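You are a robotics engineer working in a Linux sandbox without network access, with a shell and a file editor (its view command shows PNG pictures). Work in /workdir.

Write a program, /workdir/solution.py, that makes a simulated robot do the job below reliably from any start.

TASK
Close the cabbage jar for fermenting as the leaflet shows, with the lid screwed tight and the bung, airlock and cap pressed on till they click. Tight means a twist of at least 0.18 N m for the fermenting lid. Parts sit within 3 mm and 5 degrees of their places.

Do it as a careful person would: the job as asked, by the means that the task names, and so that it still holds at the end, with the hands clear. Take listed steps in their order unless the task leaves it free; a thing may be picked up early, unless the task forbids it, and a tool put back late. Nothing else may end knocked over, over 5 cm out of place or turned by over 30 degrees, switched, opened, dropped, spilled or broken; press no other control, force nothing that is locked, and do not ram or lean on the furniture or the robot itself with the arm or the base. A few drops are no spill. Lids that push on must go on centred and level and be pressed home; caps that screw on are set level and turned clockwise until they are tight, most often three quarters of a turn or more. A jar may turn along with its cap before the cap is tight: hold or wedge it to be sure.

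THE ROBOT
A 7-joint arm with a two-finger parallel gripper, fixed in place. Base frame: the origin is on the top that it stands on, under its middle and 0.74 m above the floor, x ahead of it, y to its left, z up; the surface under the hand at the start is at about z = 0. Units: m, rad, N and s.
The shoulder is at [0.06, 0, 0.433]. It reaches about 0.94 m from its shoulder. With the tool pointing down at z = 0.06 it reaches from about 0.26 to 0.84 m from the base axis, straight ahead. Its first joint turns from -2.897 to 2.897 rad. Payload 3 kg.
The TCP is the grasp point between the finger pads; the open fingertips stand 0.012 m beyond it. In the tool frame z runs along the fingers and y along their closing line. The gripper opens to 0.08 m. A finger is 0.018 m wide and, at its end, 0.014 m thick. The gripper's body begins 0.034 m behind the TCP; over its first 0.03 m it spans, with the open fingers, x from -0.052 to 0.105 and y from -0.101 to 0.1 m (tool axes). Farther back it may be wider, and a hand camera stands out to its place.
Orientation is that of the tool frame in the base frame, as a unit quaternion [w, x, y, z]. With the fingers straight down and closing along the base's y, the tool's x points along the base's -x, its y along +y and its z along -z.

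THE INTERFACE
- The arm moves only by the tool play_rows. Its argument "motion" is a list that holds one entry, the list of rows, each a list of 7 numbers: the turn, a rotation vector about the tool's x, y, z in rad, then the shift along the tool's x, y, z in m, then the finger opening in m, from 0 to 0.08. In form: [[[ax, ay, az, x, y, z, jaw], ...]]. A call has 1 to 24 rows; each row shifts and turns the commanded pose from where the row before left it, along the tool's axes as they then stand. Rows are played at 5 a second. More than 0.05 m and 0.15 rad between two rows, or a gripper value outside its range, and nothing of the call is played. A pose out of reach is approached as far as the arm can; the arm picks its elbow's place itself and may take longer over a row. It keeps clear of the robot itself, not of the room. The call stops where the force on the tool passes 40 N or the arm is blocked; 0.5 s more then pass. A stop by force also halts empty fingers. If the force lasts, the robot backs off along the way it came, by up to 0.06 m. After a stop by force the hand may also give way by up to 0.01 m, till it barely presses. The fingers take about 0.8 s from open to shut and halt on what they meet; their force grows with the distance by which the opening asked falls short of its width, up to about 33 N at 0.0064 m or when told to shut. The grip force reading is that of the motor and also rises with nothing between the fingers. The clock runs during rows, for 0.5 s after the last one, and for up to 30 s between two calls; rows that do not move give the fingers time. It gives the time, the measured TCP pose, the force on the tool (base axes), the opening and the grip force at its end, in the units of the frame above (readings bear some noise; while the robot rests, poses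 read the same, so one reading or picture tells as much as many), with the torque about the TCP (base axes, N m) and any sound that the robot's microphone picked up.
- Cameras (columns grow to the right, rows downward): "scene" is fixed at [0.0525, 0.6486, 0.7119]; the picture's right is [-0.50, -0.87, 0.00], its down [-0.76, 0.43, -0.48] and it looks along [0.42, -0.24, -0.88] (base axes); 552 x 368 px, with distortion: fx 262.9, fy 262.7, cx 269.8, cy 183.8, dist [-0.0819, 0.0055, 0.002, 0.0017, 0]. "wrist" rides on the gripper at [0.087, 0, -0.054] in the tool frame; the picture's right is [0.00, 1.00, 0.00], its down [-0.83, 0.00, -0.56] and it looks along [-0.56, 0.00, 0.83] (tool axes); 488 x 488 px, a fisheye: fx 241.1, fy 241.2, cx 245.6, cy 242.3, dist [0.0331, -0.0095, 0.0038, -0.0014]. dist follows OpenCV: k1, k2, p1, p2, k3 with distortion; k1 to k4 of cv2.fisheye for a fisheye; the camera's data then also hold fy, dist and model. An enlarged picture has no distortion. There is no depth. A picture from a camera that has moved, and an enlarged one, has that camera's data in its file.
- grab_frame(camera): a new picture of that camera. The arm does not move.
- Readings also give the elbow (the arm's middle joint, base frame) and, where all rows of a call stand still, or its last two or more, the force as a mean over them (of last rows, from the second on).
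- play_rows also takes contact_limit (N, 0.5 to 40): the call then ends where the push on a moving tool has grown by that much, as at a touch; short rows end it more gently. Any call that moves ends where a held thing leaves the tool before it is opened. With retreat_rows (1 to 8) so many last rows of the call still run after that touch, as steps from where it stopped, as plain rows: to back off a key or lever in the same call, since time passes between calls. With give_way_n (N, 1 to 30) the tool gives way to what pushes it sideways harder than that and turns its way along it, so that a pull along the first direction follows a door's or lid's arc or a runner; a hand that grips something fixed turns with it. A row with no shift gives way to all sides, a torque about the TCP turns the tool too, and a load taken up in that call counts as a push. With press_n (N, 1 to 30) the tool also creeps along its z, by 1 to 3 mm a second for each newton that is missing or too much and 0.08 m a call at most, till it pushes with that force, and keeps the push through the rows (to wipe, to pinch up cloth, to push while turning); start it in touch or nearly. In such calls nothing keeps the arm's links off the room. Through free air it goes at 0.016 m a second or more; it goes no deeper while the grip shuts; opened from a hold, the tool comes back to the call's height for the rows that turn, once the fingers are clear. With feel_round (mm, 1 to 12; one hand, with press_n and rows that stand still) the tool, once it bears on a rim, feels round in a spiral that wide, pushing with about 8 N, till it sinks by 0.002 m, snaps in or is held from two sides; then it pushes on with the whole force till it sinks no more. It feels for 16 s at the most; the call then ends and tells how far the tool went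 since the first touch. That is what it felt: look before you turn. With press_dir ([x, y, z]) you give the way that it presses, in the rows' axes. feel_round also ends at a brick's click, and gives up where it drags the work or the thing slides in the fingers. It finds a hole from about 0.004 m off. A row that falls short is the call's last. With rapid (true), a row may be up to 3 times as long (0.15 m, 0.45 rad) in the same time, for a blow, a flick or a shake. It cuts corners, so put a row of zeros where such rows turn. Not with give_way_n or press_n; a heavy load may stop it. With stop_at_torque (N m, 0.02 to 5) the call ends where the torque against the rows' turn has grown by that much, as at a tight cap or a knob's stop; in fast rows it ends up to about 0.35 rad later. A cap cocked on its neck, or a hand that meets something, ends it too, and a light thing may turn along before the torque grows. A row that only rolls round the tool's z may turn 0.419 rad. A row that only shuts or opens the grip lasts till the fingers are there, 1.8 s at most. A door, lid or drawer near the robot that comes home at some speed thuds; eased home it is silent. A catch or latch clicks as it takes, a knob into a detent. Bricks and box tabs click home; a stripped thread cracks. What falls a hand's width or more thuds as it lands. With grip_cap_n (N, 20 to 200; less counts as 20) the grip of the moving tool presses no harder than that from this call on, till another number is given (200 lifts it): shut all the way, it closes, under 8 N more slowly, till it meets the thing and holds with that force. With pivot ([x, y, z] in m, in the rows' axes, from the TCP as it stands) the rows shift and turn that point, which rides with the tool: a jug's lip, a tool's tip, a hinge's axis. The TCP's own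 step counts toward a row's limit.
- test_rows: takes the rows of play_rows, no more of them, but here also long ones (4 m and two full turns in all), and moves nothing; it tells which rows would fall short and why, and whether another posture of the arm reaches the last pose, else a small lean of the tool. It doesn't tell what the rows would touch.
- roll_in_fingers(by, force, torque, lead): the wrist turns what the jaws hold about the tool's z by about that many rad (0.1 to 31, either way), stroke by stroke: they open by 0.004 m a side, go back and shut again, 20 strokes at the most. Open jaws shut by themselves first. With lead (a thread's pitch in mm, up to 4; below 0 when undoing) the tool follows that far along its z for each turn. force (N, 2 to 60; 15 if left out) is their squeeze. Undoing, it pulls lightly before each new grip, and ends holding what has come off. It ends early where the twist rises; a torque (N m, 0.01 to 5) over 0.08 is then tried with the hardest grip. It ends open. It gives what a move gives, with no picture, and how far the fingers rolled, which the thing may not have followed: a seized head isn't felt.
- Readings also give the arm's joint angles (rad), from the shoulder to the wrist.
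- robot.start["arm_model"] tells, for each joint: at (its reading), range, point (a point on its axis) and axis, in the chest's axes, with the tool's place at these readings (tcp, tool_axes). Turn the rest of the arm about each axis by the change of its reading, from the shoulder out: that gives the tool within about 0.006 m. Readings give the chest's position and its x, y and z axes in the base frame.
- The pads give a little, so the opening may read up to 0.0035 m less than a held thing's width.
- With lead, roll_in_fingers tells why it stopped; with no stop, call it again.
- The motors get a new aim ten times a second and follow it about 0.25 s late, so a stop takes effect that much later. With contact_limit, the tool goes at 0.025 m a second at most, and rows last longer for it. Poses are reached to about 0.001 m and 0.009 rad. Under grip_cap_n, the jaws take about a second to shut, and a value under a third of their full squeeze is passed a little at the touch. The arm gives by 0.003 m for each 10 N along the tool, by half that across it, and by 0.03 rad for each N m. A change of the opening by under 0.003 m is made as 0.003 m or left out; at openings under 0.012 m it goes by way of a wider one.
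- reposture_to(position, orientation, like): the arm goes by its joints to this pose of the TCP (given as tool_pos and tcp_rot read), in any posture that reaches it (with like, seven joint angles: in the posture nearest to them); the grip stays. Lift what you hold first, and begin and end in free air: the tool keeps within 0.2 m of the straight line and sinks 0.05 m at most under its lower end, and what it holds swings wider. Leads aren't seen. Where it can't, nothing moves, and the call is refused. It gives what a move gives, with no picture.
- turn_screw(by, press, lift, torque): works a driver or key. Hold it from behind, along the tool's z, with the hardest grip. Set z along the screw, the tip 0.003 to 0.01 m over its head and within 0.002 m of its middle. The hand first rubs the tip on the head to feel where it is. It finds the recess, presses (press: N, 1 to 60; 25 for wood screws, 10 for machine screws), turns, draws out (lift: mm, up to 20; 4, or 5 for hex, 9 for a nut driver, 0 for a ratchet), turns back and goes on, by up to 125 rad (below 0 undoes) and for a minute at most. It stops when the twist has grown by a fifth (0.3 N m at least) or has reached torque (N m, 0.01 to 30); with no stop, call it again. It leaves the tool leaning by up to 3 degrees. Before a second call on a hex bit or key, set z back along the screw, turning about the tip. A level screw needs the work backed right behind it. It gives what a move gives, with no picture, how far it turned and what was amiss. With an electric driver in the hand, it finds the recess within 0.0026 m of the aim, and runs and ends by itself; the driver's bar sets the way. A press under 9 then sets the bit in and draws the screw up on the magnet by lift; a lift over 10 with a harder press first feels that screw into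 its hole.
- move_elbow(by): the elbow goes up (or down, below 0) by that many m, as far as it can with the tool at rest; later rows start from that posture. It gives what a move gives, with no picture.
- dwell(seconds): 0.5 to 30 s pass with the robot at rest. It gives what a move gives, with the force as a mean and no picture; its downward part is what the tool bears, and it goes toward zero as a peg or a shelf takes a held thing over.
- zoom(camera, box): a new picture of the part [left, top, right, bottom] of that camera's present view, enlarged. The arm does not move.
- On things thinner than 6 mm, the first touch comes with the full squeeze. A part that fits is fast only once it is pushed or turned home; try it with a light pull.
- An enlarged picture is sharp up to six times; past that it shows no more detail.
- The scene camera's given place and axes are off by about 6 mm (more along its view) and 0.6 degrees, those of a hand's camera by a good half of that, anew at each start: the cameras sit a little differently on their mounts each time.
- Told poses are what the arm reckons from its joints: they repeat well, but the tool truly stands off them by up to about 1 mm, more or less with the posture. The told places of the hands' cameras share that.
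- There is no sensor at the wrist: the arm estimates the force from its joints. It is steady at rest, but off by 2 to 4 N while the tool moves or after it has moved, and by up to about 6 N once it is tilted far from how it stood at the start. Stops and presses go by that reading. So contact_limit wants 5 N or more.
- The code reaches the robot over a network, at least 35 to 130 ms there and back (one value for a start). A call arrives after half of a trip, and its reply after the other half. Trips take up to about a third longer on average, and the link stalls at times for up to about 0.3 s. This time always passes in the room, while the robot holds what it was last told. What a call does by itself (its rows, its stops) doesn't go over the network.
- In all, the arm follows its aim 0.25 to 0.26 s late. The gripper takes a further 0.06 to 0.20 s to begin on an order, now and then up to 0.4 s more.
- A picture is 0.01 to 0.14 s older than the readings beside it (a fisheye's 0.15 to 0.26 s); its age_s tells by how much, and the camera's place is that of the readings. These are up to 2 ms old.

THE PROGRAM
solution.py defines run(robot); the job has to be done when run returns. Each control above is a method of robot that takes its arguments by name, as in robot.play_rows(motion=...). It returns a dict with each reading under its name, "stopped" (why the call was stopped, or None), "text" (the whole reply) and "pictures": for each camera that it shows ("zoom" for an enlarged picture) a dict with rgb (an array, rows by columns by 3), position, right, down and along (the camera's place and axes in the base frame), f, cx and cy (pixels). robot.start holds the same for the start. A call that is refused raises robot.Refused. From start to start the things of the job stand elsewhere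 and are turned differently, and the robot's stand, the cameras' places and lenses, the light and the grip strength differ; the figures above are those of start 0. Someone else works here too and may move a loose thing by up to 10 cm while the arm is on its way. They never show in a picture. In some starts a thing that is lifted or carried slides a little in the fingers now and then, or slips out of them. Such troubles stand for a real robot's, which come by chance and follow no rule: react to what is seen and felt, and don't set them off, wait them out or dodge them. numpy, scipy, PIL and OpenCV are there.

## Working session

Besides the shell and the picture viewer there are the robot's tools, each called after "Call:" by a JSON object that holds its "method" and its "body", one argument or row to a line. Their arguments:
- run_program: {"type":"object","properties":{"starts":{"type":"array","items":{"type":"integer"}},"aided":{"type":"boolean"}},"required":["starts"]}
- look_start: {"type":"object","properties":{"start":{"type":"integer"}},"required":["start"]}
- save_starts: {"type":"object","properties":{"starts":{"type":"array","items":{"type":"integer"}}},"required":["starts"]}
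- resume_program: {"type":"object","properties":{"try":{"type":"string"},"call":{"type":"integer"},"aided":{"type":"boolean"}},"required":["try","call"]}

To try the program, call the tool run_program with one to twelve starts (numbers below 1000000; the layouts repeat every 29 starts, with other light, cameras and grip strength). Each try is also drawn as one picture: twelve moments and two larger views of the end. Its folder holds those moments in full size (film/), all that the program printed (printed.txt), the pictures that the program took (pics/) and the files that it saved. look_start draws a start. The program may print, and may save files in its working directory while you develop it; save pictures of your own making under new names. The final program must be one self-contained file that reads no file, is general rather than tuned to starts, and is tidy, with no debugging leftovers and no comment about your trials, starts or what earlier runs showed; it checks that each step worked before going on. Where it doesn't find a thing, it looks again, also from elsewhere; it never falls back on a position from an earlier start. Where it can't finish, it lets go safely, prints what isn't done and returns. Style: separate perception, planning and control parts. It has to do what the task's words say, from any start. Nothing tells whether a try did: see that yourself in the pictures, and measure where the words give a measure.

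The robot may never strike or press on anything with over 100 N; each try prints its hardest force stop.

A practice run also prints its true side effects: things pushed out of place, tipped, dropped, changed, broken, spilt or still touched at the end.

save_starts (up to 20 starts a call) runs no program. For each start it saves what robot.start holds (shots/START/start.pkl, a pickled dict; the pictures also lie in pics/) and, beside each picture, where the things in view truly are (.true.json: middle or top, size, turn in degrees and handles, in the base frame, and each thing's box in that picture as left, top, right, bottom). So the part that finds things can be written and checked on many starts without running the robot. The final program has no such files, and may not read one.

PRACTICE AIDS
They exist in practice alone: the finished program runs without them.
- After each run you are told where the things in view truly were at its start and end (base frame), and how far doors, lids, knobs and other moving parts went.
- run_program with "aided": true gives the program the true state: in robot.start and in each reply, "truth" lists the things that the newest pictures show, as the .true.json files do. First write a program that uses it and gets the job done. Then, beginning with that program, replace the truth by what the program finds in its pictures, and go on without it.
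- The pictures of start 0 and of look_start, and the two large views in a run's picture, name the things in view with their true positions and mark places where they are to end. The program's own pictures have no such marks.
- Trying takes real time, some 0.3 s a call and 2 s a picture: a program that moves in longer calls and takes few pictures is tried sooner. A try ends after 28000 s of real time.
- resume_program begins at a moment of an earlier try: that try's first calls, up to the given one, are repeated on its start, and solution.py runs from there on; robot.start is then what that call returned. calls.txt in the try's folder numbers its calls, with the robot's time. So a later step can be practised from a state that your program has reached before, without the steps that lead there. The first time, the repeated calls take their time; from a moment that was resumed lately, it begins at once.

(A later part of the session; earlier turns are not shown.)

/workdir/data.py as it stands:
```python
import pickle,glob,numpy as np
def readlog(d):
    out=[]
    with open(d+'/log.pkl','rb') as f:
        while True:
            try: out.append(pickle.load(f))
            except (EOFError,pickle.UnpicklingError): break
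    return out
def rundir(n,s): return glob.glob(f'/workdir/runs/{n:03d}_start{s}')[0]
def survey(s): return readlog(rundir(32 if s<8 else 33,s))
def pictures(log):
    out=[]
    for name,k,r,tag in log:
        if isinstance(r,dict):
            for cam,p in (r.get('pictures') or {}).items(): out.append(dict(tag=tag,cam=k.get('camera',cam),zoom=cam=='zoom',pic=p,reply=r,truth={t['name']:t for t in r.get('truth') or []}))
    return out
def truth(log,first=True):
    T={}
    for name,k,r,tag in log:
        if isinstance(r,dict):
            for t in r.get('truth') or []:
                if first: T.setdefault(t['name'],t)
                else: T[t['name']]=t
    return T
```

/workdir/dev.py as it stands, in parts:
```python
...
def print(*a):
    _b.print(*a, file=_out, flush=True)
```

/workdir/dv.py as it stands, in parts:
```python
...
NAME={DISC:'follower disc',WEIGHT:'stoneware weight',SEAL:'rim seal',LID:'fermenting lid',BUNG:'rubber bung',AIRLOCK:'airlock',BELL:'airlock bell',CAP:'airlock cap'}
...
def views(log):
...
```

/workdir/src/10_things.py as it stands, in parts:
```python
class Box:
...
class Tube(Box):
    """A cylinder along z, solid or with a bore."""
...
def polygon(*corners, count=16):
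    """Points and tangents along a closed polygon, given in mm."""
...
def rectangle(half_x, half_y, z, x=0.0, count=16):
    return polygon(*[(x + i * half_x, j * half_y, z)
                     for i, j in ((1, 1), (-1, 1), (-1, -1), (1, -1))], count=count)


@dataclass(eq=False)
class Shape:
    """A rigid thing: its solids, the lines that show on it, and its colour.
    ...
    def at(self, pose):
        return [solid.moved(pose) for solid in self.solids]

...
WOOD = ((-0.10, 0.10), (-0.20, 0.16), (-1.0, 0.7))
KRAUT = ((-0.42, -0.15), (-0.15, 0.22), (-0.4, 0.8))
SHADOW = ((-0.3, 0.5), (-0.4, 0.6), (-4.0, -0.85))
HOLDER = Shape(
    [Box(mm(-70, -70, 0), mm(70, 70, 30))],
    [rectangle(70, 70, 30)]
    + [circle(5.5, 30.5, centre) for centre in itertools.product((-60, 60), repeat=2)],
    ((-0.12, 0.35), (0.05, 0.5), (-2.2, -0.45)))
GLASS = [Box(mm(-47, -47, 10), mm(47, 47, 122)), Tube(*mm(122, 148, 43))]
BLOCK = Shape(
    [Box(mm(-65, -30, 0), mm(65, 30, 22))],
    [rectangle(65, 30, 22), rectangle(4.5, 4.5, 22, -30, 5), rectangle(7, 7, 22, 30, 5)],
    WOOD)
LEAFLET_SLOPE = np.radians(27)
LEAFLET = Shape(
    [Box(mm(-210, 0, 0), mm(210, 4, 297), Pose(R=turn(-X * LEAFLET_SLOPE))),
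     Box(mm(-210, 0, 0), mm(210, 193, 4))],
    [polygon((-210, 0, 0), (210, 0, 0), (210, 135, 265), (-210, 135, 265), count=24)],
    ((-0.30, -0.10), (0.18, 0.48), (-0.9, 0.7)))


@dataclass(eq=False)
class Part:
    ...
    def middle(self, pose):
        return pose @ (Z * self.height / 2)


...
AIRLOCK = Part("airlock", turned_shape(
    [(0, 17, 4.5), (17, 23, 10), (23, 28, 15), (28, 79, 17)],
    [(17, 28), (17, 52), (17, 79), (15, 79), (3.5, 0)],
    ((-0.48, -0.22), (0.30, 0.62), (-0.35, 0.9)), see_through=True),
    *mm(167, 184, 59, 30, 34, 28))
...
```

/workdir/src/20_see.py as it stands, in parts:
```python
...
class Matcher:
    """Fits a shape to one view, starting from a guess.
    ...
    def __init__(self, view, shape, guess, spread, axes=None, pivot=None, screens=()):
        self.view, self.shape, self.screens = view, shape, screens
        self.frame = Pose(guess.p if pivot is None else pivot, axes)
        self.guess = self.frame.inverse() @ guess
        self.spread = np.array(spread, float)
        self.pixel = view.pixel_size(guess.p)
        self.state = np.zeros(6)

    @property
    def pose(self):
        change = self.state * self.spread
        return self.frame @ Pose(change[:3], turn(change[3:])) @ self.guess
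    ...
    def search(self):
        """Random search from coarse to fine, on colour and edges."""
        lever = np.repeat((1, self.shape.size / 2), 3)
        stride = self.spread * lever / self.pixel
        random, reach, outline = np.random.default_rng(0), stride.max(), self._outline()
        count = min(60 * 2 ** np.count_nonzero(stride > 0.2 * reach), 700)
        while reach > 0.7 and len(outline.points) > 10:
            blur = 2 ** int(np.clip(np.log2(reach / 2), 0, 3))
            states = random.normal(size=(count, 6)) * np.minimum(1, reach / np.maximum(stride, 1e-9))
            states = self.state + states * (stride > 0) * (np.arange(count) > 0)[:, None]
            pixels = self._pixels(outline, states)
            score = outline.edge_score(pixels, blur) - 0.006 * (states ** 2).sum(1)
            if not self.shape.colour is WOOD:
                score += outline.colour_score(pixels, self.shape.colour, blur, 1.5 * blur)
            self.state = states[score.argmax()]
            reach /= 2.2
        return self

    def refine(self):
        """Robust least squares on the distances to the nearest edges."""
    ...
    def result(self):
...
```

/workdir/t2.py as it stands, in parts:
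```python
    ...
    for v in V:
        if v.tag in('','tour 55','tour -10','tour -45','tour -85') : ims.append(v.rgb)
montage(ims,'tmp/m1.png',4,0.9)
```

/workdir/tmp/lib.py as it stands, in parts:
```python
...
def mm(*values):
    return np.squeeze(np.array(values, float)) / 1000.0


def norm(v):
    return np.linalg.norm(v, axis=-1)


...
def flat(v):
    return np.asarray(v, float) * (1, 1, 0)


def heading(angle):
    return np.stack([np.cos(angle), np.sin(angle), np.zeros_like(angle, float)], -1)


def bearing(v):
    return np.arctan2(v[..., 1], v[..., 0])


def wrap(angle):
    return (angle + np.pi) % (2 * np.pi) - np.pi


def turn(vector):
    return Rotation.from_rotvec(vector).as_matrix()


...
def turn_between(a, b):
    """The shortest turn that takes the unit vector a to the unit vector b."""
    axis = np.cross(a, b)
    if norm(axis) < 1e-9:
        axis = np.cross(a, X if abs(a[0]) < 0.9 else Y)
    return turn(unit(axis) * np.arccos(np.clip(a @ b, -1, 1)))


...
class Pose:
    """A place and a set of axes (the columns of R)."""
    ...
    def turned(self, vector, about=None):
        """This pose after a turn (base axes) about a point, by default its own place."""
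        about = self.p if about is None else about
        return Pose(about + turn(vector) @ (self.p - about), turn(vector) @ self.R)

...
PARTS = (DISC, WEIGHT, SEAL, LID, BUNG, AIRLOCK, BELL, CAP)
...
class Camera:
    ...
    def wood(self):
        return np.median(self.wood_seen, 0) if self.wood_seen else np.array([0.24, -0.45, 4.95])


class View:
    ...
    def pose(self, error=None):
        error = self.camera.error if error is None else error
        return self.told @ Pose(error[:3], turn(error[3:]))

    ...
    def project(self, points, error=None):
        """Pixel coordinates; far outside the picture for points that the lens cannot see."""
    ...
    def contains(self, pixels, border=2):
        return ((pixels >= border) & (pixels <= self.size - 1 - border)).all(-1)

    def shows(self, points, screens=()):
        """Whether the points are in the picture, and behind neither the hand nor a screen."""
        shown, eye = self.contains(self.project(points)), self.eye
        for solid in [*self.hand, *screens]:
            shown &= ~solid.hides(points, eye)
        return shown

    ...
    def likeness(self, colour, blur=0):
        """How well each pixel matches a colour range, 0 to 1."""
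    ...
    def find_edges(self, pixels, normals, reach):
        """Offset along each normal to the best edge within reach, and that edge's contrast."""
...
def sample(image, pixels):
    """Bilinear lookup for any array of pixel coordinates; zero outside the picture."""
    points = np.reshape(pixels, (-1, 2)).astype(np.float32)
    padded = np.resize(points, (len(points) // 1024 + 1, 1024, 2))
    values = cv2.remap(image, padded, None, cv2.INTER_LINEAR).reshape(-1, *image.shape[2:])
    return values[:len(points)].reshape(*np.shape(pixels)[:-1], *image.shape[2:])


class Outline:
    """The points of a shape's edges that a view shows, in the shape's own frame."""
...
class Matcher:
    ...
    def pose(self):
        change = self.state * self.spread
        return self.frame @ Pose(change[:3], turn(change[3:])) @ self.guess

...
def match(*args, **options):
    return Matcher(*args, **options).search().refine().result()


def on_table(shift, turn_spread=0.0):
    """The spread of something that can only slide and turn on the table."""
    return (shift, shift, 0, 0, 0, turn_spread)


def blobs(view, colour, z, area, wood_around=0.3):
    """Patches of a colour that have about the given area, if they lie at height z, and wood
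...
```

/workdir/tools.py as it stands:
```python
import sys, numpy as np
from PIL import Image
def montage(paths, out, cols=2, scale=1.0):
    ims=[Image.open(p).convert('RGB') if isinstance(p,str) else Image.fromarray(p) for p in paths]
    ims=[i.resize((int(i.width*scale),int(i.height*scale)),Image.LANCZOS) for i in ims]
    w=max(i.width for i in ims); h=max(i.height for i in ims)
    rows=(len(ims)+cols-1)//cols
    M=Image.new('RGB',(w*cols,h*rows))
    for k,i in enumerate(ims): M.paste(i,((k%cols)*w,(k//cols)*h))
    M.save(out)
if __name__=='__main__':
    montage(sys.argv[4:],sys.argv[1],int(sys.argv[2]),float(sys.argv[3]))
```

View /workdir/tmp/m1.png

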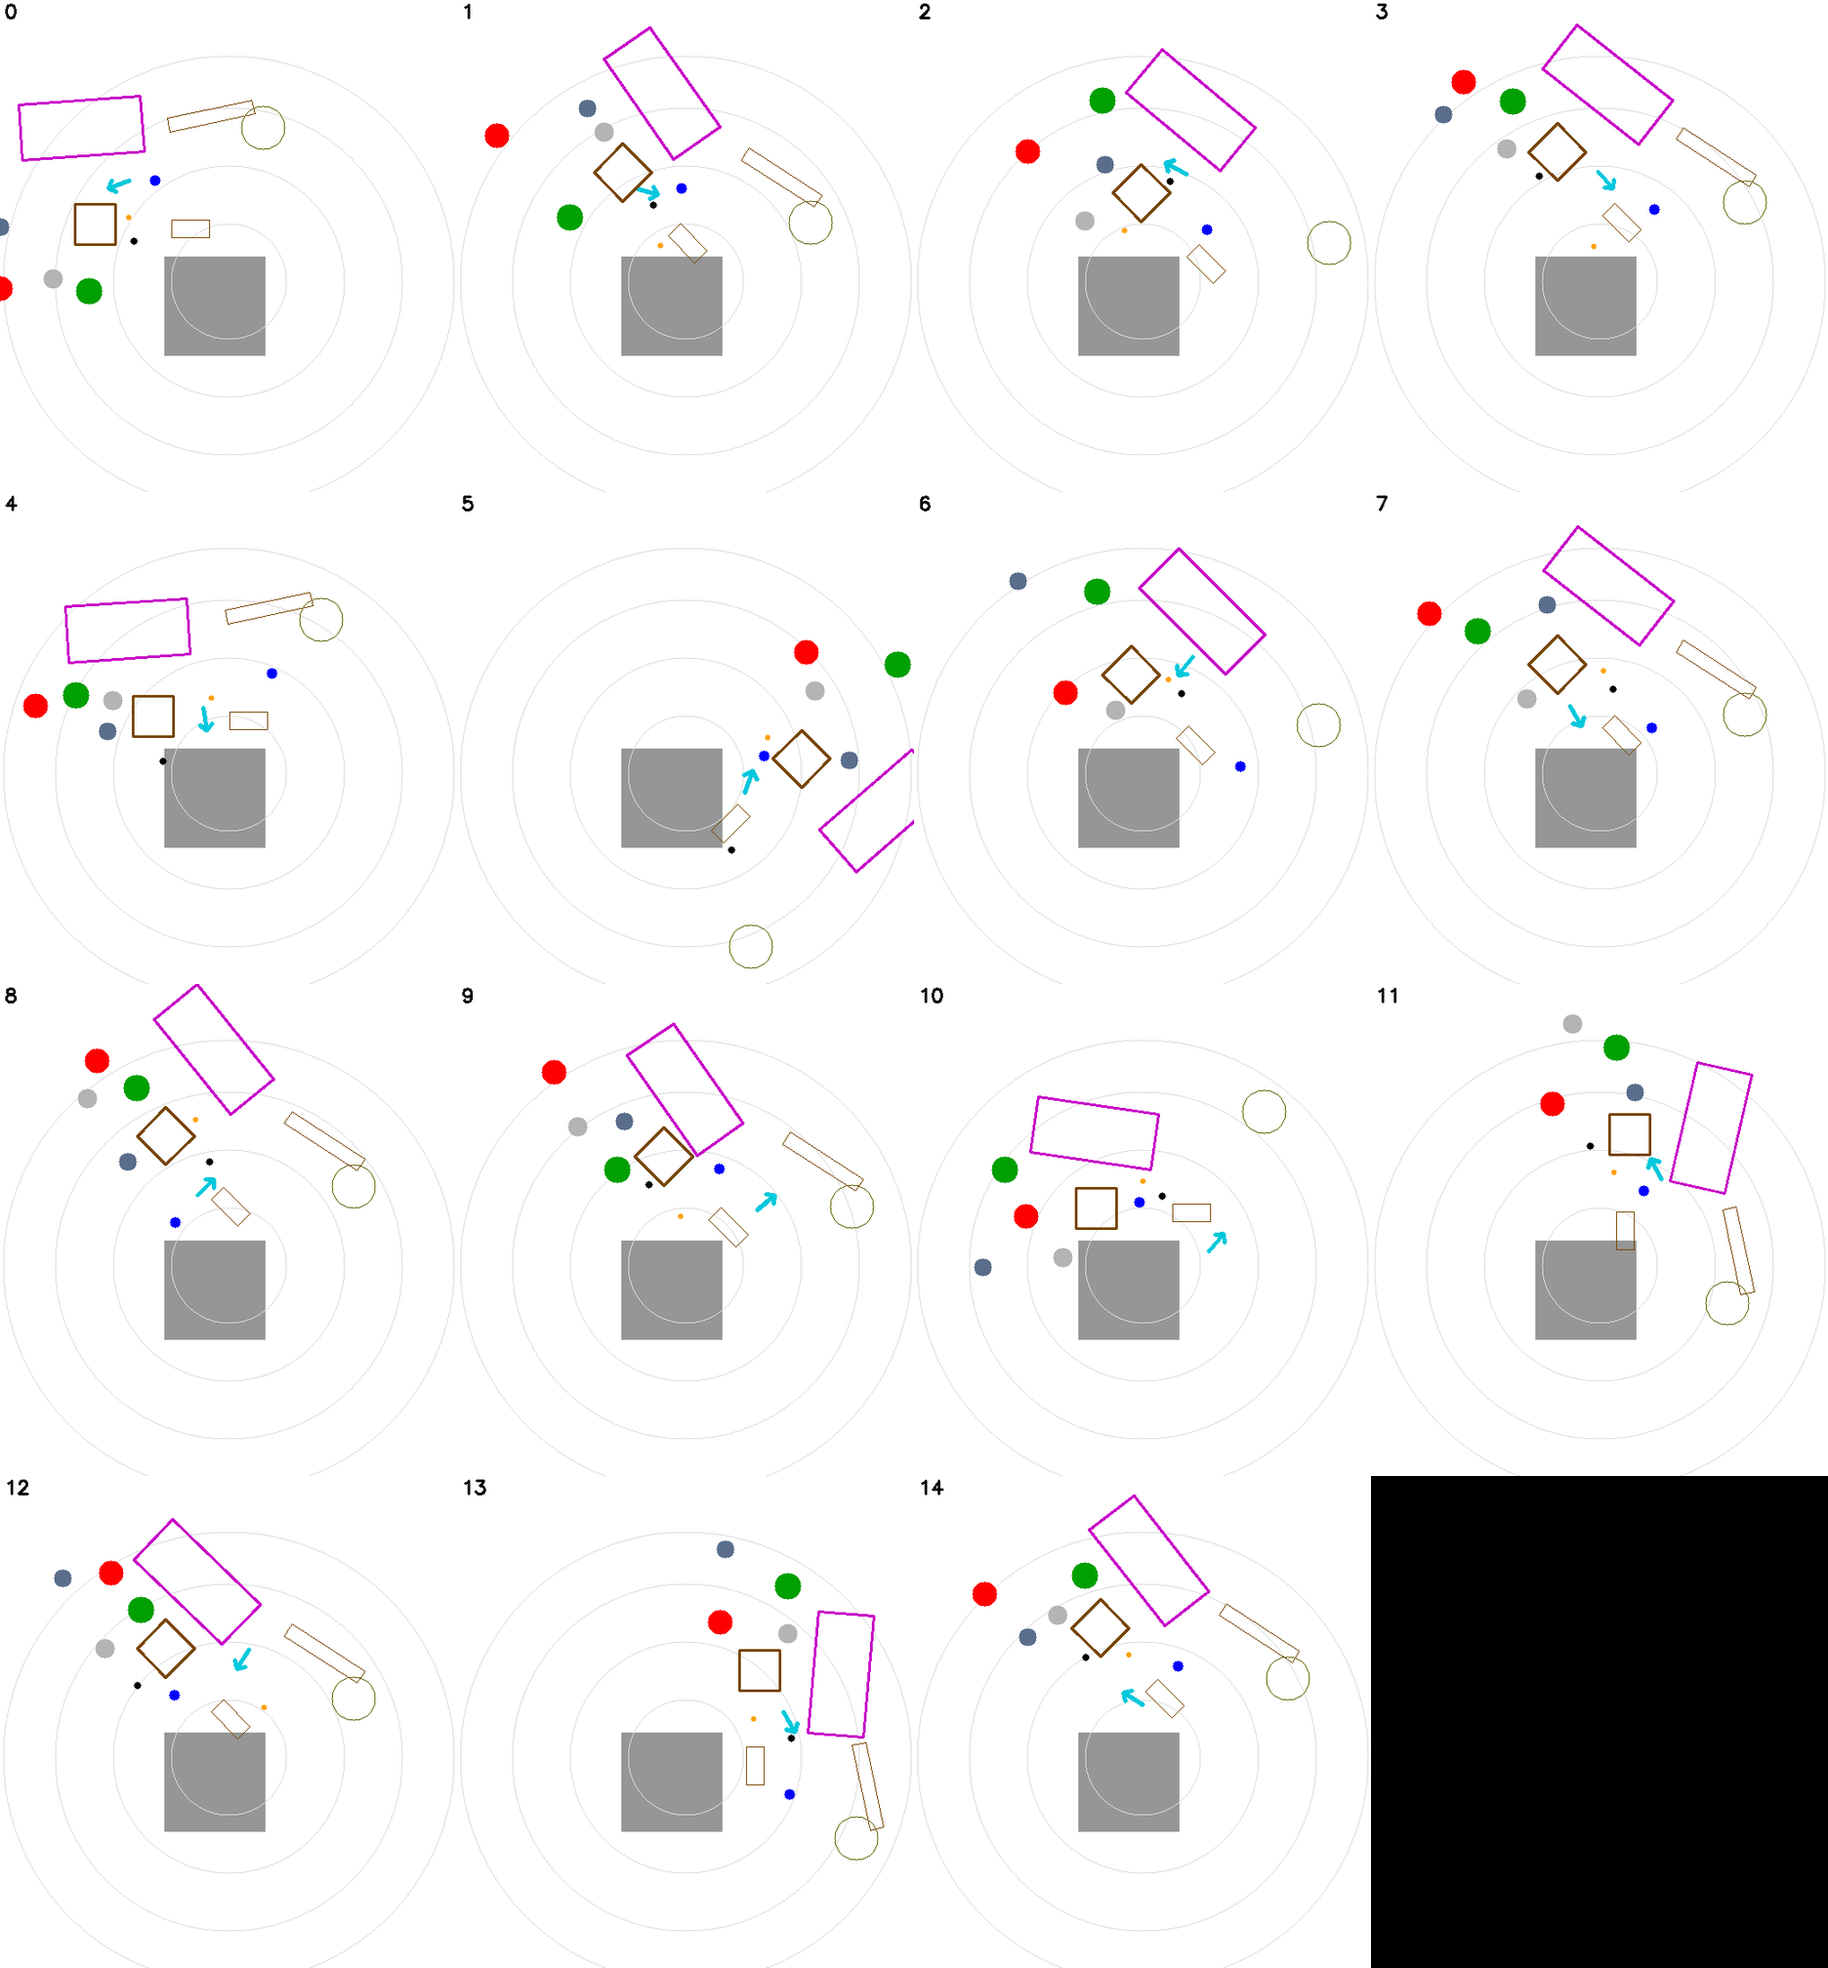

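```bash
cd /workdir; python - <<'E'
import re
p='src/10_things.py'; s=open(p).read()
a=s.index('BLOCK = Shape('); b=s.index('@dataclass(eq=False)\nclass Part')
s=s[:a]+'''BLOCK = Shape(
    [Box(mm(-65, -30, 0), mm(65, 30, 22))],
    [rectangle(65, 30, 22), rectangle(7.5, 7.5, 22, -35, 5), rectangle(5, 5, 22, 35, 5)],
    WOOD)
LEAFLET = Shape(
    [Box(mm(-210, 0, 0), mm(210, 2, 282), Pose(R=turn(Z * side)) @ Pose(mm(0, -96.5, 0), turn(-X * 0.349)))
     for side in (0, np.pi)],
    [polygon((-210, -96.5, 0), (210, -96.5, 0), (210, 0, 265), (-210, 0, 265), count=24)],
    ((-0.30, -0.10), (0.18, 0.48), (-0.9, 0.7)))


'''+s[b:]
open(p,'w').write(s)
E
cat > src/21_find.py <<'E'


def best(fits, least):
    """The fit with the highest score, if that is at least the given one."""
    return max((fit for fit in fits if fit.score >= least), key=lambda fit: fit.score, default=None)


def find_holder(view):
    """The jar's holder, sought around every patch of shredded cabbage."""
    fits = []
    for place, _ in blobs(view, KRAUT, 0.08, 0.008, wood_around=0):
        for yaw in np.arange(4) * np.pi / 8:
            guess = Pose(flat(place), turn(Z * yaw))
            fits.append(match(view, HOLDER, guess, on_table(0.012, 0.15), screens=GLASS.at(guess)))
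    return best([fit for fit in fits if fit.share > 0.25], 0.42)


def calibrate(views, holder):
    """Fits the hand camera's mounting error and the holder's pose together, to views from
    different sides. Returns the holder's pose, or None if the views do not agree."""
    camera, found = views[0].camera, []
    for view in views:
        fit = match(view, HOLDER, holder, (0.006, 0.006, 0.004, 0.015, 0.015, 0.03), screens=GLASS.at(holder))
        if fit.edges > 0.45:
            outline = Outline(view, HOLDER, fit.pose, GLASS.at(fit.pose))
            offset, contrast = view.find_edges(outline.pixels, outline.normals, 2)
            seen = outline.pixels + offset[:, None] * outline.normals
            found.append((outline, seen, np.clip(contrast / 8, 0, 1)))
    if len(found) < 2:
        return None
    spread = np.r_[[0.002] * 3, [0.004] * 3, 0.02, 0.02, 0.001, 0.1]

    def pose_of(state):
        return holder.turned(Z * state[9]) + state[6:9]

    def misses(state):
        return np.concatenate([
            ((outline.view.project(pose_of(state) @ outline.points, state[:6]) - seen)
             * outline.normals).sum(1) * weight for outline, seen, weight in found])

    state = least_squares(lambda s: np.r_[misses(s * spread), s], np.zeros(10), loss="soft_l1").x * spread
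    if np.median(abs(misses(state))) > 1.0:
        return None
    camera.error = state[:6]
    return pose_of(state)


def resting(part, place, yaw=0.0):
    """The pose of a part that rests on the table with its middle over a place."""
    if part is not AIRLOCK:
        return Pose(flat(place))
    axis = heading(yaw)
    return Pose(flat(place) + Z * part.radius - axis * part.height / 2, turn_between(Z, axis))


def follow(view, part, pose, spread, screens=()):
    """Finds a part on the table again, within about spread of where it was."""
    yaw_spread = min(0.3, 25 * spread) if pose.lean > 1 else 0
    return match(view, part.shape, pose, on_table(spread, yaw_spread), pivot=part.middle(pose), screens=screens)


def find_part(view, part, screens=()):
    """Every place on the table where the view seems to show the part."""
    area = 0.0022 if part is AIRLOCK else np.pi * (part.radius ** 2 - 0.6 * part.offset ** 2)
    fits = []
    for place, yaw in blobs(view, part.shape.colour, min(part.height / 2, 0.017), area):
        if view.shows(place, screens):
            yaws = (yaw, yaw + np.pi) if part is AIRLOCK else (0,)
            fits.append(best([follow(view, part, resting(part, place, angle), 0.2 * part.radius + 0.004, screens)
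                              for angle in yaws], 0.45))
    return [fit for fit in fits if fit and fit.share > 0.4]


def find_block(view):
    """The drying block, sought between every two dark spots as far apart as its holes."""
    spots = [place for place, _ in blobs(view, SHADOW, 0.022, 0.00015)]
    guesses = [Pose(flat(a + b) / 2, turn(Z * bearing(b - a)))
               for a, b in itertools.permutations(spots, 2) if abs(norm(b - a) - 0.07) < 0.008]
    return best([match(view, BLOCK, guess, on_table(0.002, 0.05)) for guess in guesses], 0.28)


class TableTop:
    """A plan of the places where some view showed bare wood."""

    CELL, HALF = 0.01, 110

    def __init__(self):
        ticks = np.arange(-self.HALF, self.HALF + 1) * self.CELL
        self.cells = np.stack([*np.meshgrid(ticks, ticks), np.zeros((len(ticks),) * 2)], -1)
        self.wood = np.zeros(self.cells.shape[:2], np.float32)

    def add(self, view):
        self.wood = np.maximum(self.wood, sample(view.likeness(WOOD, 1), view.project(self.cells)))

    def bare(self, points):
        return sample(self.wood, points[..., :2] / self.CELL + self.HALF)

    def room(self, points):
        """The distance from each point to the nearest place that was not seen bare."""
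        clear = ndimage.distance_transform_edt(self.wood > 0.4) * self.CELL
        return sample(clear.astype(np.float32), points[..., :2] / self.CELL + self.HALF)


def find_leaflet(views, table):
    """The leaflet: paper colour on its face, no wood under it, and wood around its foot."""
    across, up = np.meshgrid(np.linspace(-0.19, 0.19, 7), np.linspace(0.05, 0.95, 4))
    face = np.stack([across, 0.0965 * (up - 1), 0.265 * up], -1).reshape(-1, 3)
    ends = [(side * 0.23, y, 0) for side in (-1, 1) for y in (-0.11, -0.07, -0.03)]
    apron = np.r_[[(x, -0.115, 0) for x in across[0]], ends]

    def score(states):
        axes = turn(states[:, 2:] * Z).transpose(0, 2, 1)
        on_face, around = (points @ axes + flat(states)[:, None] for points in (face, apron))
        paper, count = 0, 8
        for view in views:
            pixels = view.project(on_face)
            paper = paper + sample(view.likeness(LEAFLET.colour, 2) - view.likeness(WOOD, 2), pixels).sum(1)
            count = count + view.contains(pixels).sum(1)
        return paper / count + table.bare(around).mean(1) - table.bare(flat(on_face)).mean(1)

    random = np.random.default_rng(0)
    states = random.uniform((-0.9, -0.9, -np.pi), (0.9, 0.9, np.pi), (150000, 3))
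    foot, front = flat(states), 0.13 * heading(states[:, 2] - np.pi / 2)
    states = states[(table.bare(foot + front) > 0.5) & (table.bare(foot + 0.5 * front) < 0.5)]
    for step in 0.03 * 0.6 ** np.arange(6):
        if not len(states):
            return None
        states = states[np.argsort(-score(states))[:20]]
        states = np.r_[states, np.repeat(states, 40, 0) + random.normal(size=(40 * len(states), 3)) * (step, step, 4 * step)]
    state = states[score(states).argmax()]
    guess = Pose(flat(state), turn(Z * state[2]))
    fits = [match(view, LEAFLET, guess, on_table(0.008, 0.03)) for view in views]
    fit = best([fit for fit in fits if fit.share > 0.4], 0.35)
    return fit.pose if fit else guess if score(state[None])[0] > 1 else None
E
python - <<'E'
p='/workdir/src/10_things.py'; s=open(p).read()
s=s.replace("GLASS = [Box(mm(-47, -47, 10), mm(47, 47, 122)), Tube(*mm(122, 148, 43))]","GLASS = Shape([Box(mm(-47, -47, 10), mm(47, 47, 122)), Tube(*mm(122, 148, 43))], [], KRAUT)")
open(p,'w').write(s)
E
cat > t4.py <<'E'
from dv import *
def tp(t): return Pose(flat(t['centre']),turn(Z*np.radians(t['yaw'])))
def err(p,t,sym): return np.round((p.p-flat(t['centre']))*1000,1),round(np.degrees(wrap((bearing(p.R[:,0])-np.radians(t['yaw']))*sym)/sym),1)
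for s in map(int,sys.argv[1:]):
    log=survey(s); V=views(log); T=truth(log); print('== start',s)
    t0=time.time(); f=find_holder(V[0]); print('scene',V[0].cam,f and (err(f.pose,T['cabbage jar'],4),round(f.edges,2),round(f.colour,2)),round(time.time()-t0,1))
    wide=[v for v in V if v.cam=='wrist' and not v.zoom]
    fs=[find_holder(v) for v in wide]; print('wide',[f and (round(f.score,2),int(1000*norm(f.pose.p-flat(T['cabbage jar']['centre'])))) for f in fs])
    h=best([f for f in fs if f],0).pose
    zs=[v for v in V if v.zoom]
    if zs:
        t0=time.time(); h=calibrate(zs,h); print('calib',h and err(h,T['cabbage jar'],4),np.round(zs[0].camera.error*1000,1),round(time.time()-t0,1))
    tab=TableTop()
    for v in wide: tab.add(v)
    t0=time.time(); L=find_leaflet(wide,tab); print('leaflet',L and err(L,T['leaflet'],2),round(time.time()-t0,1))
    t0=time.time(); bs=[find_block(v) for v in wide]; print('block',[b and (round(b.edges,2),int(1000*norm(b.pose.p-flat(T['drying block']['centre'])))) for b in bs],round(time.time()-t0,1))
E
python t4.py 0 1 2 3 4 5 6 7 8 9 10 11 12 13 14 2>&1 | sed 's/np.float64//g; s/array//g'
```

```text
== start 0
scene scene ((([3.5, 3.5, 0. ]), (-0.2)), np.float32(0.9), 0.53) 2.3
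wide [(np.float32(0.85), 6), (np.float32(0.59), 11), (np.float32(0.72), 7), (np.float32(0.53), 4), None, (np.float32(0.71), 5), (np.float32(0.86), 7), (np.float32(0.6), 7)]
calib (([ 0.9, -0.8,  0.3]), (-0.4)) [ 4.6  0.2  1.5 -3.3  2.4  0.4] 0.4
leaflet (([ 4.7, -3.5,  0. ]), (-0.6)) 0.7
block [None, None, (np.float32(0.96), 2), (np.float32(0.99), 1), None, None, None, None] 0.5
== start 1
scene scene ((([  8.5, -12.5,   0. ]), (0.4)), np.float32(0.82), 0.28) 1.1
wide [(np.float32(0.8), 3), (np.float32(0.84), 3), (np.float32(0.8), 3), (np.float32(0.78), 2), (np.float32(0.72), 4), None, (np.float32(0.69), 1), (np.float32(0.75), 2), (np.float32(0.64), 2)]
calib (([ 0.4, -0.7, -0.5]), (-0.1)) [ 1.2  0.7 -4.2 -2.1  1.6  0.9] 0.3
leaflet (([ 1.4, -4.7,  0. ]), (-0.1)) 0.7
block [None, None, None, None, None, None, None, None, None] 0.2
== start 2
scene scene ((([-1.2, 11.7,  0. ]), (-4.7)), np.float32(0.56), 0.58) 1.1
wide [(np.float32(0.83), 3), None, None, (np.float32(0.86), 2), (np.float32(0.68), 11), None, (np.float32(0.81), 3), (np.float32(0.76), 1), (np.float32(0.7), 1)]
calib (([ 0.4, -1.1,  0.2]), (0.3)) [-0.4  0.2  1.  -2.6 -1.9 -1.2] 0.3
leaflet (([ 2.8, -2.9,  0. ]), (-0.1)) 0.8
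block [None, None, None, None, (np.float32(0.97), 1), (np.float32(1.0), 1), None, None, None] 0.3
== start 3
scene scene ((([ 14. , -10.3,   0. ]), (0.2)), np.float32(0.83), 0.09) 0.4
wide [(np.float32(0.74), 3), None, (np.float32(0.75), 7), (np.float32(0.76), 3), (np.float32(0.55), 8), None, (np.float32(0.68), 2), (np.float32(0.71), 4), (np.float32(0.68), 3)]
calib (([-1.2, -0.8,  0.8]), (0.1)) [-1.6 -1.2  5.  -2.3  0.9  1. ] 0.3
leaflet (([ 6. , -8.1,  0. ]), (0.6)) 0.8
block [(np.float32(0.88), 4), None, None, None, (np.float32(0.99), 3), None, None, None, None] 0.4
== start 4
scene scene ((([ 8.2, -2.7,  0. ]), (1.0)), np.float32(0.78), 0.34) 1.7
wide [(np.float32(0.71), 5), None, (np.float32(0.62), 13), (np.float32(0.79), 3), (np.float32(0.68), 4), None, (np.float32(0.63), 3), (np.float32(0.78), 4), (np.float32(0.85), 3)]
calib (([ 0.7,  0.5, -0.1]), (0.1)) [ 0.1 -2.8 -3.1  0.4 -1.6 -1.4] 0.4
leaflet (([ 4.8, -3.4,  0. ]), (-0.7)) 0.8
block [None, None, None, None, (np.float32(1.0), 1), (np.float32(0.97), 1), None, None, None] 0.4
== start 5
scene scene ((([-2.7,  5.3,  0. ]), (-0.3)), np.float32(0.91), 0.69) 0.3
wide [(np.float32(0.69), 5), (np.float32(0.92), 8), (np.float32(0.84), 7), (np.float32(0.81), 6), (np.float32(0.7), 6), None, (np.float32(0.78), 4), (np.float32(0.88), 4), (np.float32(0.9), 3)]
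calib (([-0.8,  0.2,  0.1]), (0.4)) [-0.2  0.5  0.9 -6.8  3.8  2. ] 0.3
leaflet (([-2.6, -4.8,  0. ]), (-0.2)) 0.8
block [(np.float32(0.92), 4), None, None, None, (np.float32(0.76), 2), None, None, None, (np.float32(0.87), 2)] 0.4
== start 6
scene scene ((([-6.4,  9.1,  0. ]), (-0.0)), np.float32(0.86), 0.26) 0.4
wide [(np.float32(0.55), 5), (np.float32(0.83), 2), (np.float32(0.77), 2), (np.float32(0.8), 3), (np.float32(0.61), 4), None, (np.float32(0.72), 5), (np.float32(0.81), 4), (np.float32(0.86), 4)]
calib (([-0.2,  0.1, -0. ]), (-0.2)) [-0.2 -4.9 -2.   0.6 -2.1 -1.3] 0.3
leaflet (([-0.9, -2.3,  0. ]), (-0.0)) 0.8
block [None, None, None, None, (np.float32(0.96), 1), (np.float32(1.0), 0), None, None, None] 0.3
== start 7
scene scene ((([ 6.8, -2.6,  0. ]), (-0.1)), np.float32(0.87), 0.66) 1.2
wide [(np.float32(0.84), 5), (np.float32(0.9), 5), (np.float32(0.77), 5), (np.float32(0.89), 3), (np.float32(0.58), 3), None, (np.float32(0.8), 2), (np.float32(0.89), 3), (np.float32(0.82), 3)]
calib (([-0. , -0.7, -0.2]), (0.2)) [ 2.3 -0.2 -1.  -1.7  0.7  0.2] 0.3
leaflet (([ 2.6, -4.7,  0. ]), (0.5)) 0.8
block [None, None, None, None, None, None, (np.float32(0.86), 2), None, None] 0.4
== start 8
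scene scene ((([1. , 7.8, 0. ]), (-3.1)), np.float32(0.57), 0.54) 0.7
wide [(np.float32(0.75), 4), (np.float32(0.85), 5), (np.float32(0.85), 3), (np.float32(0.81), 2), (np.float32(0.67), 5), None, (np.float32(0.78), 3), (np.float32(0.82), 2), (np.float32(0.87), 2)]
calib (([ 0.2, -0.1, -0.3]), (0.2)) [-0.6  0.8 -0.9 -4.4  2.5  2.1] 0.3
leaflet (([ 2.2, -1.4,  0. ]), (0.1)) 0.7
block [(np.float32(1.0), 1), None, None, None, (np.float32(0.95), 2), None, None, None, None] 0.4
== start 9
scene scene ((([7.4, 2.1, 0. ]), (-0.5)), np.float32(0.88), 0.7) 1.0
wide [(np.float32(0.87), 4), None, None, (np.float32(0.75), 2), (np.float32(0.66), 2), None, (np.float32(0.74), 2), (np.float32(0.77), 1), (np.float32(0.69), 1)]
calib (([-0.2, -0.2, -0.5]), (-0.1)) [-0.   0.9 -3.6 -2.2  3.3  1.8] 0.3
leaflet (([ 1.6, -9.3,  0. ]), (-0.6)) 0.8
block [None, None, None, None, None, (np.float32(1.0), 1), None, None, None] 0.4
== start 10
scene scene ((([ -3.6, -12.7,   0. ]), (-0.1)), np.float32(0.86), 0.71) 0.6
wide [(np.float32(0.66), 3), None, None, (np.float32(0.63), 3), None, None]
leaflet (([3.4, 0.6, 0. ]), (0.5)) 0.5
block [None, None, None, None, None, (np.float32(0.89), 5)] 0.3
== start 11
scene scene ((([-14.8,  -5.2,   0. ]), (2.9)), np.float32(0.59), 0.39) 0.5
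wide [(np.float32(0.55), 3), (np.float32(0.65), 4), (np.float32(0.72), 3), (np.float32(0.81), 3), (np.float32(0.7), 4), None, (np.float32(0.81), 2), (np.float32(0.85), 2), (np.float32(0.78), 2)]
calib (([-0.1, -0.1, -0.5]), (-0.1)) [-0.9  1.2 -2.4 -2.6 -4.2 -1.7] 0.3
leaflet (([-10.5,  -3.1,   0. ]), (-0.6)) 0.8
block [None, None, None, None, None, None, None, None, None] 0.3
== start 12
scene scene ((([-1. , -6.9,  0. ]), (0.2)), np.float32(0.9), 0.65) 1.5
wide [(np.float32(0.76), 2), (np.float32(0.82), 6), (np.float32(0.82), 4), (np.float32(0.77), 1), (np.float32(0.76), 6), None, (np.float32(0.68), 0), (np.float32(0.8), 1), (np.float32(0.78), 1)]
calib (([-0. , -0.6,  0.6]), (0.2)) [ 0.1 -1.6  2.8 -1.6 -1.4 -1. ] 0.3
leaflet (([-620.2,  393.1,    0. ]), (-1.2)) 0.7
block [None, None, None, None, None, None, None, None, None] 0.2
== start 13
scene scene ((([ 5.4, 11.4,  0. ]), (0.1)), np.float32(0.86), 0.45) 0.6
wide [(np.float32(0.8), 11), (np.float32(0.75), 10), (np.float32(0.75), 7), (np.float32(0.73), 4), (np.float32(0.82), 6), None, (np.float32(0.63), 4), (np.float32(0.61), 4), (np.float32(0.59), 4)]
calib (([ 0.2, -0.1,  0.4]), (-0.0)) [ 2.7  0.2  5.1 -2.2 -0.8 -1.2] 0.3
leaflet (([-5.1, -3.6,  0. ]), (0.1)) 0.7
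block [None, None, None, (np.float32(0.99), 1), (np.float32(0.94), 0), (np.float32(1.0), 0), None, None, None] 0.4
== start 14
scene scene ((([ 4.9, -4.5,  0. ]), (0.6)), np.float32(0.91), 0.43) 1.2
wide [(np.float32(0.67), 2), None, (np.float32(0.72), 6), (np.float32(0.68), 4), (np.float32(0.63), 7), None, (np.float32(0.78), 5), (np.float32(0.74), 4), (np.float32(0.7), 3)]
calib (([0.7, 0.2, 0.4]), (0.4)) [-0.1  0.2  3.8 -5.   0.6  0.8] 0.3
leaflet (([ 3.2, -8.6,  0. ]), (0.6)) 0.6
block [None, None, None, None, (np.float32(0.99), 2), None, None, None, None] 0.3
```

```bash
cd /workdir; cat > t5.py <<'E'
from dv import *
ims=[]
for s in (12,1,11):
    log=survey(s); V=views(log); T=truth(log)
    wide=[v for v in V if v.cam=='wrist' and not v.zoom]
    tab=TableTop()
    for v in wide: tab.add(v)
    ims.append(cv2.resize((np.repeat(tab.wood[...,None],3,2)*255).astype(np.uint8),(488,488))[::-1].copy())
    for v in wide:
        if v.tag in('tour -10','tour -45','tour -85'): ims.append(v.rgb)
montage(ims,'tmp/m1.png',4,0.8)
E
python t5.py
```

```text
(no output)
```

View /workdir/tmp/m1.png

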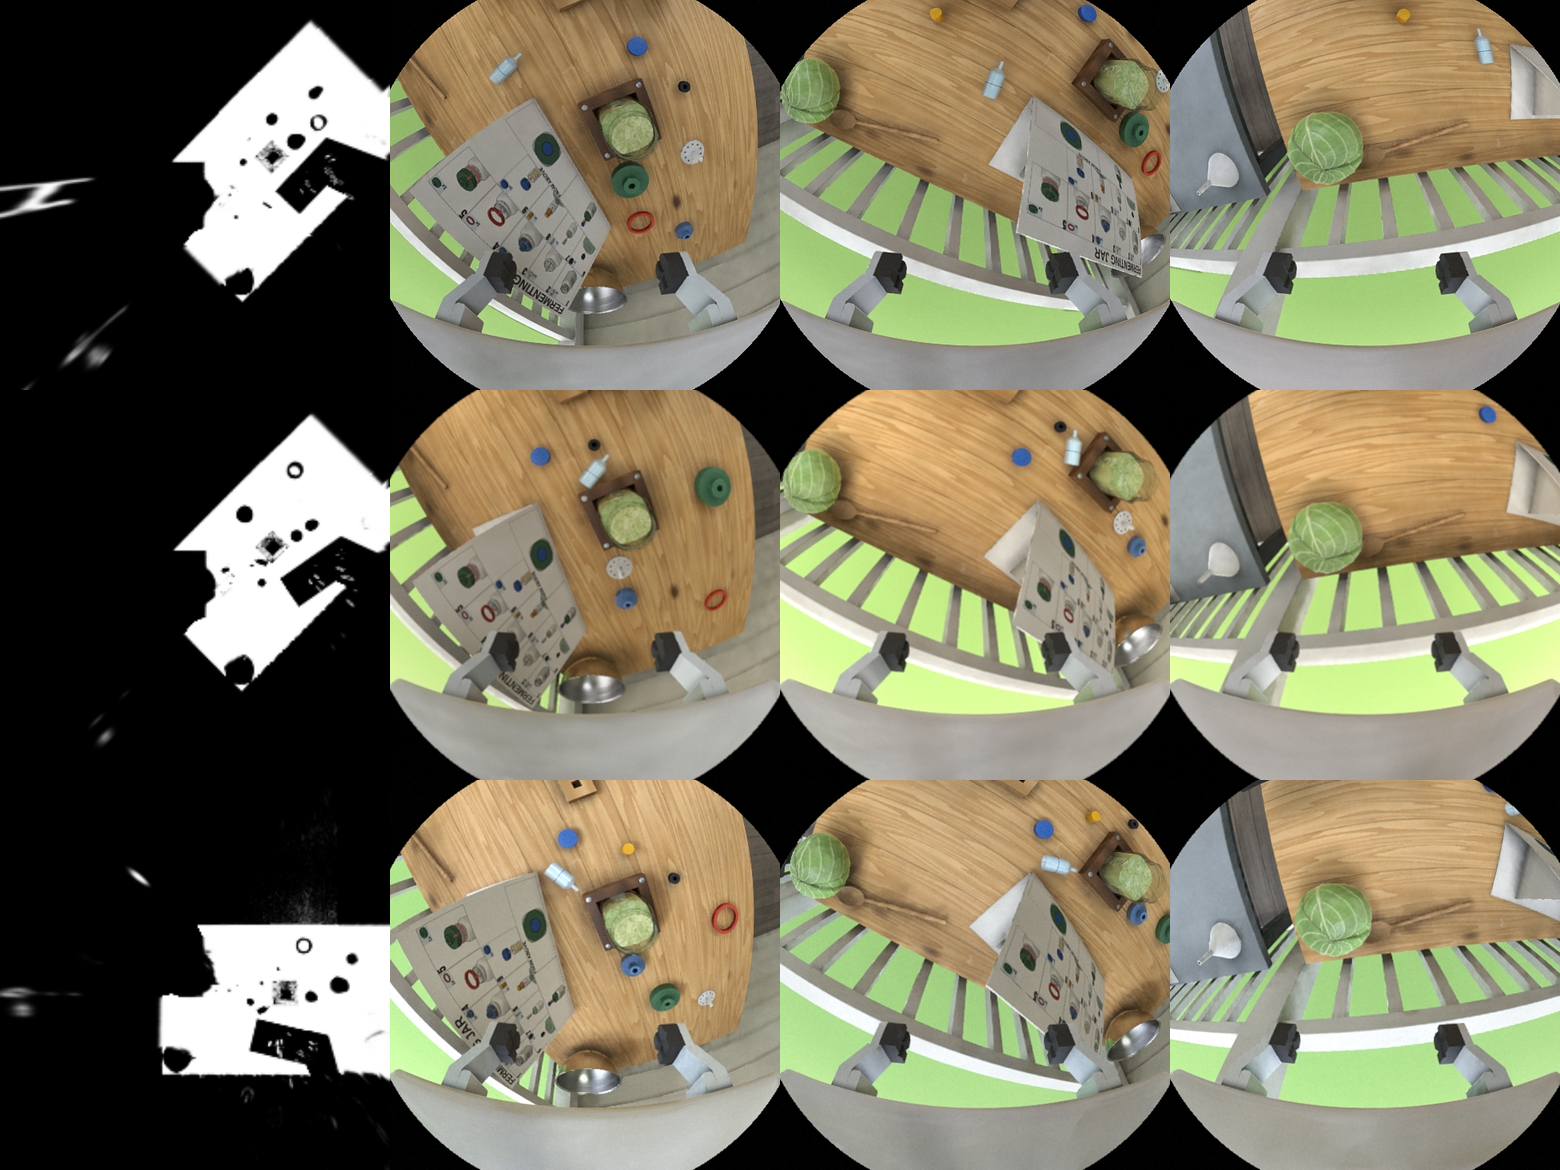

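```bash
cd /workdir; python - <<'E'
p='/workdir/src/21_find.py'; s=open(p).read()
s=s.replace('''    ends = [(side * 0.23, y, 0) for side in (-1, 1) for y in (-0.11, -0.07, -0.03)]
''','''    ends = [(side * 0.23, y, 0) for side in (-1, 1) for y in (-0.08, -0.04, 0, 0.04)]
''')
s=s.replace('''        return paper / count + table.bare(around).mean(1) - table.bare(flat(on_face)).mean(1)''','''        return 0.5 * paper / count + table.bare(around).mean(1) - table.bare(flat(on_face)).mean(1)''')
s=s.replace("score(state[None])[0] > 1 else","score(state[None])[0] > 0.7 else")
s=s.replace('''    spots = [place for place, _ in blobs(view, SHADOW, 0.022, 0.00015)]
    guesses = [Pose(flat(a + b) / 2, turn(Z * bearing(b - a)))
               for a, b in itertools.permutations(spots, 2) if abs(norm(b - a) - 0.07) < 0.008]
    return best([match(view, BLOCK, guess, on_table(0.002, 0.05)) for guess in guesses], 0.28)
''','''    fits = []
    for place, _ in blobs(view, SHADOW, 0.022, 0.00015):
        for yaw in np.arange(16) * np.pi / 8:
            guess = Pose(flat(place) + 0.035 * heading(yaw), turn(Z * yaw))
            fits.append(Matcher(view, BLOCK, guess, on_table(0.001, 0.12), pivot=place).search())
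    fits = sorted(fits, key=lambda matcher: -matcher.merit)[:3]
    return best([fit for fit in (matcher.refine().result() for matcher in fits) if fit.share > 0.4], 0.38)
''').replace("sought between every two dark spots as far apart as its holes","sought around every small dark spot that could be one of its holes")
s+='''

def locate(views, part, screens=()):
    """The fit of the place where the views best agree that the part rests, or None."""
    places = []
    for fit in sorted((fit for view in views for fit in find_part(view, part, screens)), key=lambda f: f.pixel):
        if all(norm(fit.pose.p - other.pose.p) > 0.02 for other in places):
            places.append(fit)
    for fit in places:
        others = [follow(view, part, fit.pose, 0.006, screens) for view in views
                  if view.shows(part.middle(fit.pose), screens)]
        weights = [other.share / other.pixel for other in others] + [0.3 / fit.pixel]
        fit.edges = np.average([other.edges for other in others] + [0], weights=weights)
        fit.colour = np.average([other.colour for other in others] + [0], weights=weights)
    return places
'''
open(p,'w').write(s)
p='/workdir/src/20_see.py'; s=open(p).read()
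s=s.replace("            self.state = states[score.argmax()]\n","            self.state, self.merit = states[score.argmax()], score.max()\n")
s=s.replace("        self.state = np.zeros(6)\n\n    @property\n    def pose(self):\n        change","        self.state, self.merit = np.zeros(6), 0.0\n\n    @property\n    def pose(self):\n        change")
s=s.replace("if not self.shape.colour is WOOD:","if self.shape.colour is not WOOD:")
open(p,'w').write(s)
E
cat > t6.py <<'E'
from dv import *
def err(p,t,sym): return np.round((p.p-flat(t['centre']))*1000,1)[:2],round(np.degrees(wrap((bearing(p.R[:,0])-np.radians(t['yaw']))*sym)/sym),1)
for s in map(int,sys.argv[1:]):
    log=survey(s); V=views(log); T=truth(log)
    wide=[v for v in V if v.cam=='wrist' and not v.zoom]
    h=best([f for f in [find_holder(v) for v in wide[:4]] if f],0).pose
    zs=[v for v in V if v.zoom]
    if zs: h=calibrate(zs,h)
    tab=TableTop()
    for v in wide: tab.add(v)
    L=find_leaflet(wide,tab)
    t0=time.time(); bs=[find_block(v) for v in wide]; print('==',s,'leaflet',L and err(L,T['leaflet'],2),'block',[(round(float(b.edges),2),int(1000*norm(b.pose.p-flat(T['drying block']['centre'])))) for b in bs if b],round(time.time()-t0,1))
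    scr=LEAFLET.at(L)+GLASS.at(h)+HOLDER.at(h)+[Box((-.195,-.125,.075),(.143,.22,.1))]
    t0=time.time(); out=[]
    for p in PARTS:
        fs=sorted(locate(wide,p,scr),key=lambda f:-f.score)
        out.append(p.name[-4:]+' '+','.join('%.2f@%d'%(f.score,1000*norm(flat(p.middle(f.pose)-T[NAME[p]]['centre']))) for f in fs[:3]))
    print(' | '.join(out),round(time.time()-t0,1))
E
python t6.py 0 1 2 3 4 5 6 7 8 9 10 11 12 13 14 2>&1 | sed 's/np.float64//g; s/array//g'
```

```text
== 0 leaflet (([ 4.7, -3.4]), (-0.5)) block [(0.93, 2), (0.96, 2), (0.99, 1), (0.83, 0), (1.0, 3)] 7.6
disc 0.85@1 | ight 0.64@2 | seal 0.84@3 | lid 0.68@0 | bung 0.76@2 | lock 0.63@3 | bell 0.85@2 | cap 0.65@4 8.7
== 1 leaflet (([ 1.4, -4.7]), (-0.1)) block [(0.34, 427), (0.82, 2), (0.96, 0)] 5.4
disc 0.88@2 | ight 0.61@2 | seal 0.81@0 | lid 0.66@0 | bung 0.76@1 | lock 0.64@0,0.31@376 | bell 0.74@2 | cap 0.69@1 9.8
== 2 leaflet (([ 2.9, -2.9]), (-0.1)) block [(0.97, 1), (1.0, 0), (0.89, 51), (0.92, 1)] 6.5
disc 0.85@1,0.44@218 | ight 0.72@1 | seal 0.87@1 | lid 0.61@3 | bung 0.79@2 | lock 0.64@2 | bell 0.88@2 | cap 0.78@4 8.7
== 3 leaflet (([ 6.1, -8. ]), (0.7)) block [(0.88, 4), (0.96, 3), (0.99, 3), (0.83, 0), (0.88, 48)] 6.2
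disc 0.88@1 | ight 0.70@2 | seal 0.83@2 | lid 0.65@0 | bung 0.73@2 | lock 0.70@2 | bell 0.81@4 | cap 0.78@2 9.5
== 4 leaflet (([3.3, 0.6]), (0.8)) block [(1.0, 1), (0.97, 1), (1.0, 2), (0.86, 1)] 7.9
disc 0.92@2,0.45@96 | ight 0.71@1 | seal 0.88@1 | lid 0.57@2 | bung 0.72@1,0.39@789 | lock 0.57@1 | bell 0.87@1 | cap 0.72@1 10.3
== 5 leaflet (([-2.6, -4.8]), (-0.2)) block [(0.92, 4), (1.0, 2), (0.76, 2), (0.68, 67), (1.0, 4), (0.87, 2)] 8.7
disc 0.87@3 | ight 0.71@2 | seal 0.84@2 | lid 0.64@1 | bung 0.68@2,0.40@1021 | lock 0.73@1,0.24@369 | bell 0.84@1 | cap 0.74@1 11.9
== 6 leaflet (([-0.9, -2.3]), (0.0)) block [(0.96, 1), (1.0, 1), (1.0, 0), (0.91, 4)] 8.6
disc 0.90@1 | ight 0.59@1 | seal 0.83@2 | lid 0.62@1 | bung 0.71@1 | lock 0.61@1 | bell 0.79@1 | cap 0.72@1 10.6
== 7 leaflet (([ 2.7, -4.6]), (0.5)) block [(0.86, 2), (0.94, 2)] 7.5
disc 0.91@1 | ight 0.64@2 | seal 0.85@3 | lid 0.70@0 | bung 0.73@2,0.44@745,0.26@469 | lock 0.66@1,0.54@24,0.33@411 | bell 0.87@2 | cap 0.74@1 13.1
== 8 leaflet (([ 2.2, -1.5]), (0.1)) block [(1.0, 1), (1.0, 1), (0.95, 2), (1.0, 3), (1.0, 2)] 7.6
disc 0.86@3 | ight 0.74@1 | seal 0.82@1 | lid 0.64@2 | bung 0.77@2 | lock 0.59@2 | bell 0.85@1 | cap 0.65@2 10.5
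== 9 leaflet (([ 1.8, -9.5]), (-0.5)) block [(1.0, 4), (0.98, 2), (1.0, 1), (0.93, 1), (1.0, 1)] 9.1
disc 0.86@2,0.29@715 | ight 0.66@1 | seal 0.80@4 | lid 0.69@1 | bung 0.76@1 | lock 0.53@1 | bell 0.86@1 | cap 0.73@1 9.5
== 10 leaflet (([3.4, 0.6]), (0.5)) block [(0.81, 46), (0.85, 5)] 4.8
disc 0.78@4 | ight 0.57@5 | seal 0.80@4 | lid 0.43@3 | bung 0.52@4,0.36@624 | lock 0.42@3 | bell 0.77@5 | cap 0.68@5 3.8
== 11 leaflet (([-10. ,  -3.1]), (-0.5)) block [(0.92, 0), (1.0, 1)] 7.8
disc 0.84@2,0.46@323 | ight 0.70@2 | seal 0.92@1 | lid 0.58@1 | bung 0.81@1 | lock 0.63@1,0.31@266 | bell 0.86@2 | cap 0.69@2 11.5
== 12 leaflet (([ 1.9, -6.3]), (0.8)) block [(0.84, 2), (1.0, 3)] 6.0
disc 0.86@1 | ight 0.70@1 | seal 0.90@1 | lid 0.74@0 | bung 0.82@1 | lock 0.57@3,0.47@27 | bell 0.85@2 | cap 0.80@2 10.4
== 13 leaflet (([-5.1, -3.7]), (0.2)) block [(0.99, 1), (0.94, 0), (1.0, 0), (0.88, 49), (0.96, 1)] 6.6
disc 0.91@1 | ight 0.61@1 | seal 0.90@1 | lid 0.56@1 | bung 0.70@2 | lock 0.67@2 | bell 0.87@1 | cap 0.68@1 7.5
== 14 leaflet (([ 3.2, -8.6]), (0.6)) block [(0.83, 2), (0.98, 2), (0.99, 2), (0.86, 5)] 7.9
disc 0.89@2 | ight 0.71@2 | seal 0.84@0 | lid 0.54@3 | bung 0.74@0 | lock 0.56@2,0.55@28 | bell 0.88@2 | cap 0.74@1 8.3
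```

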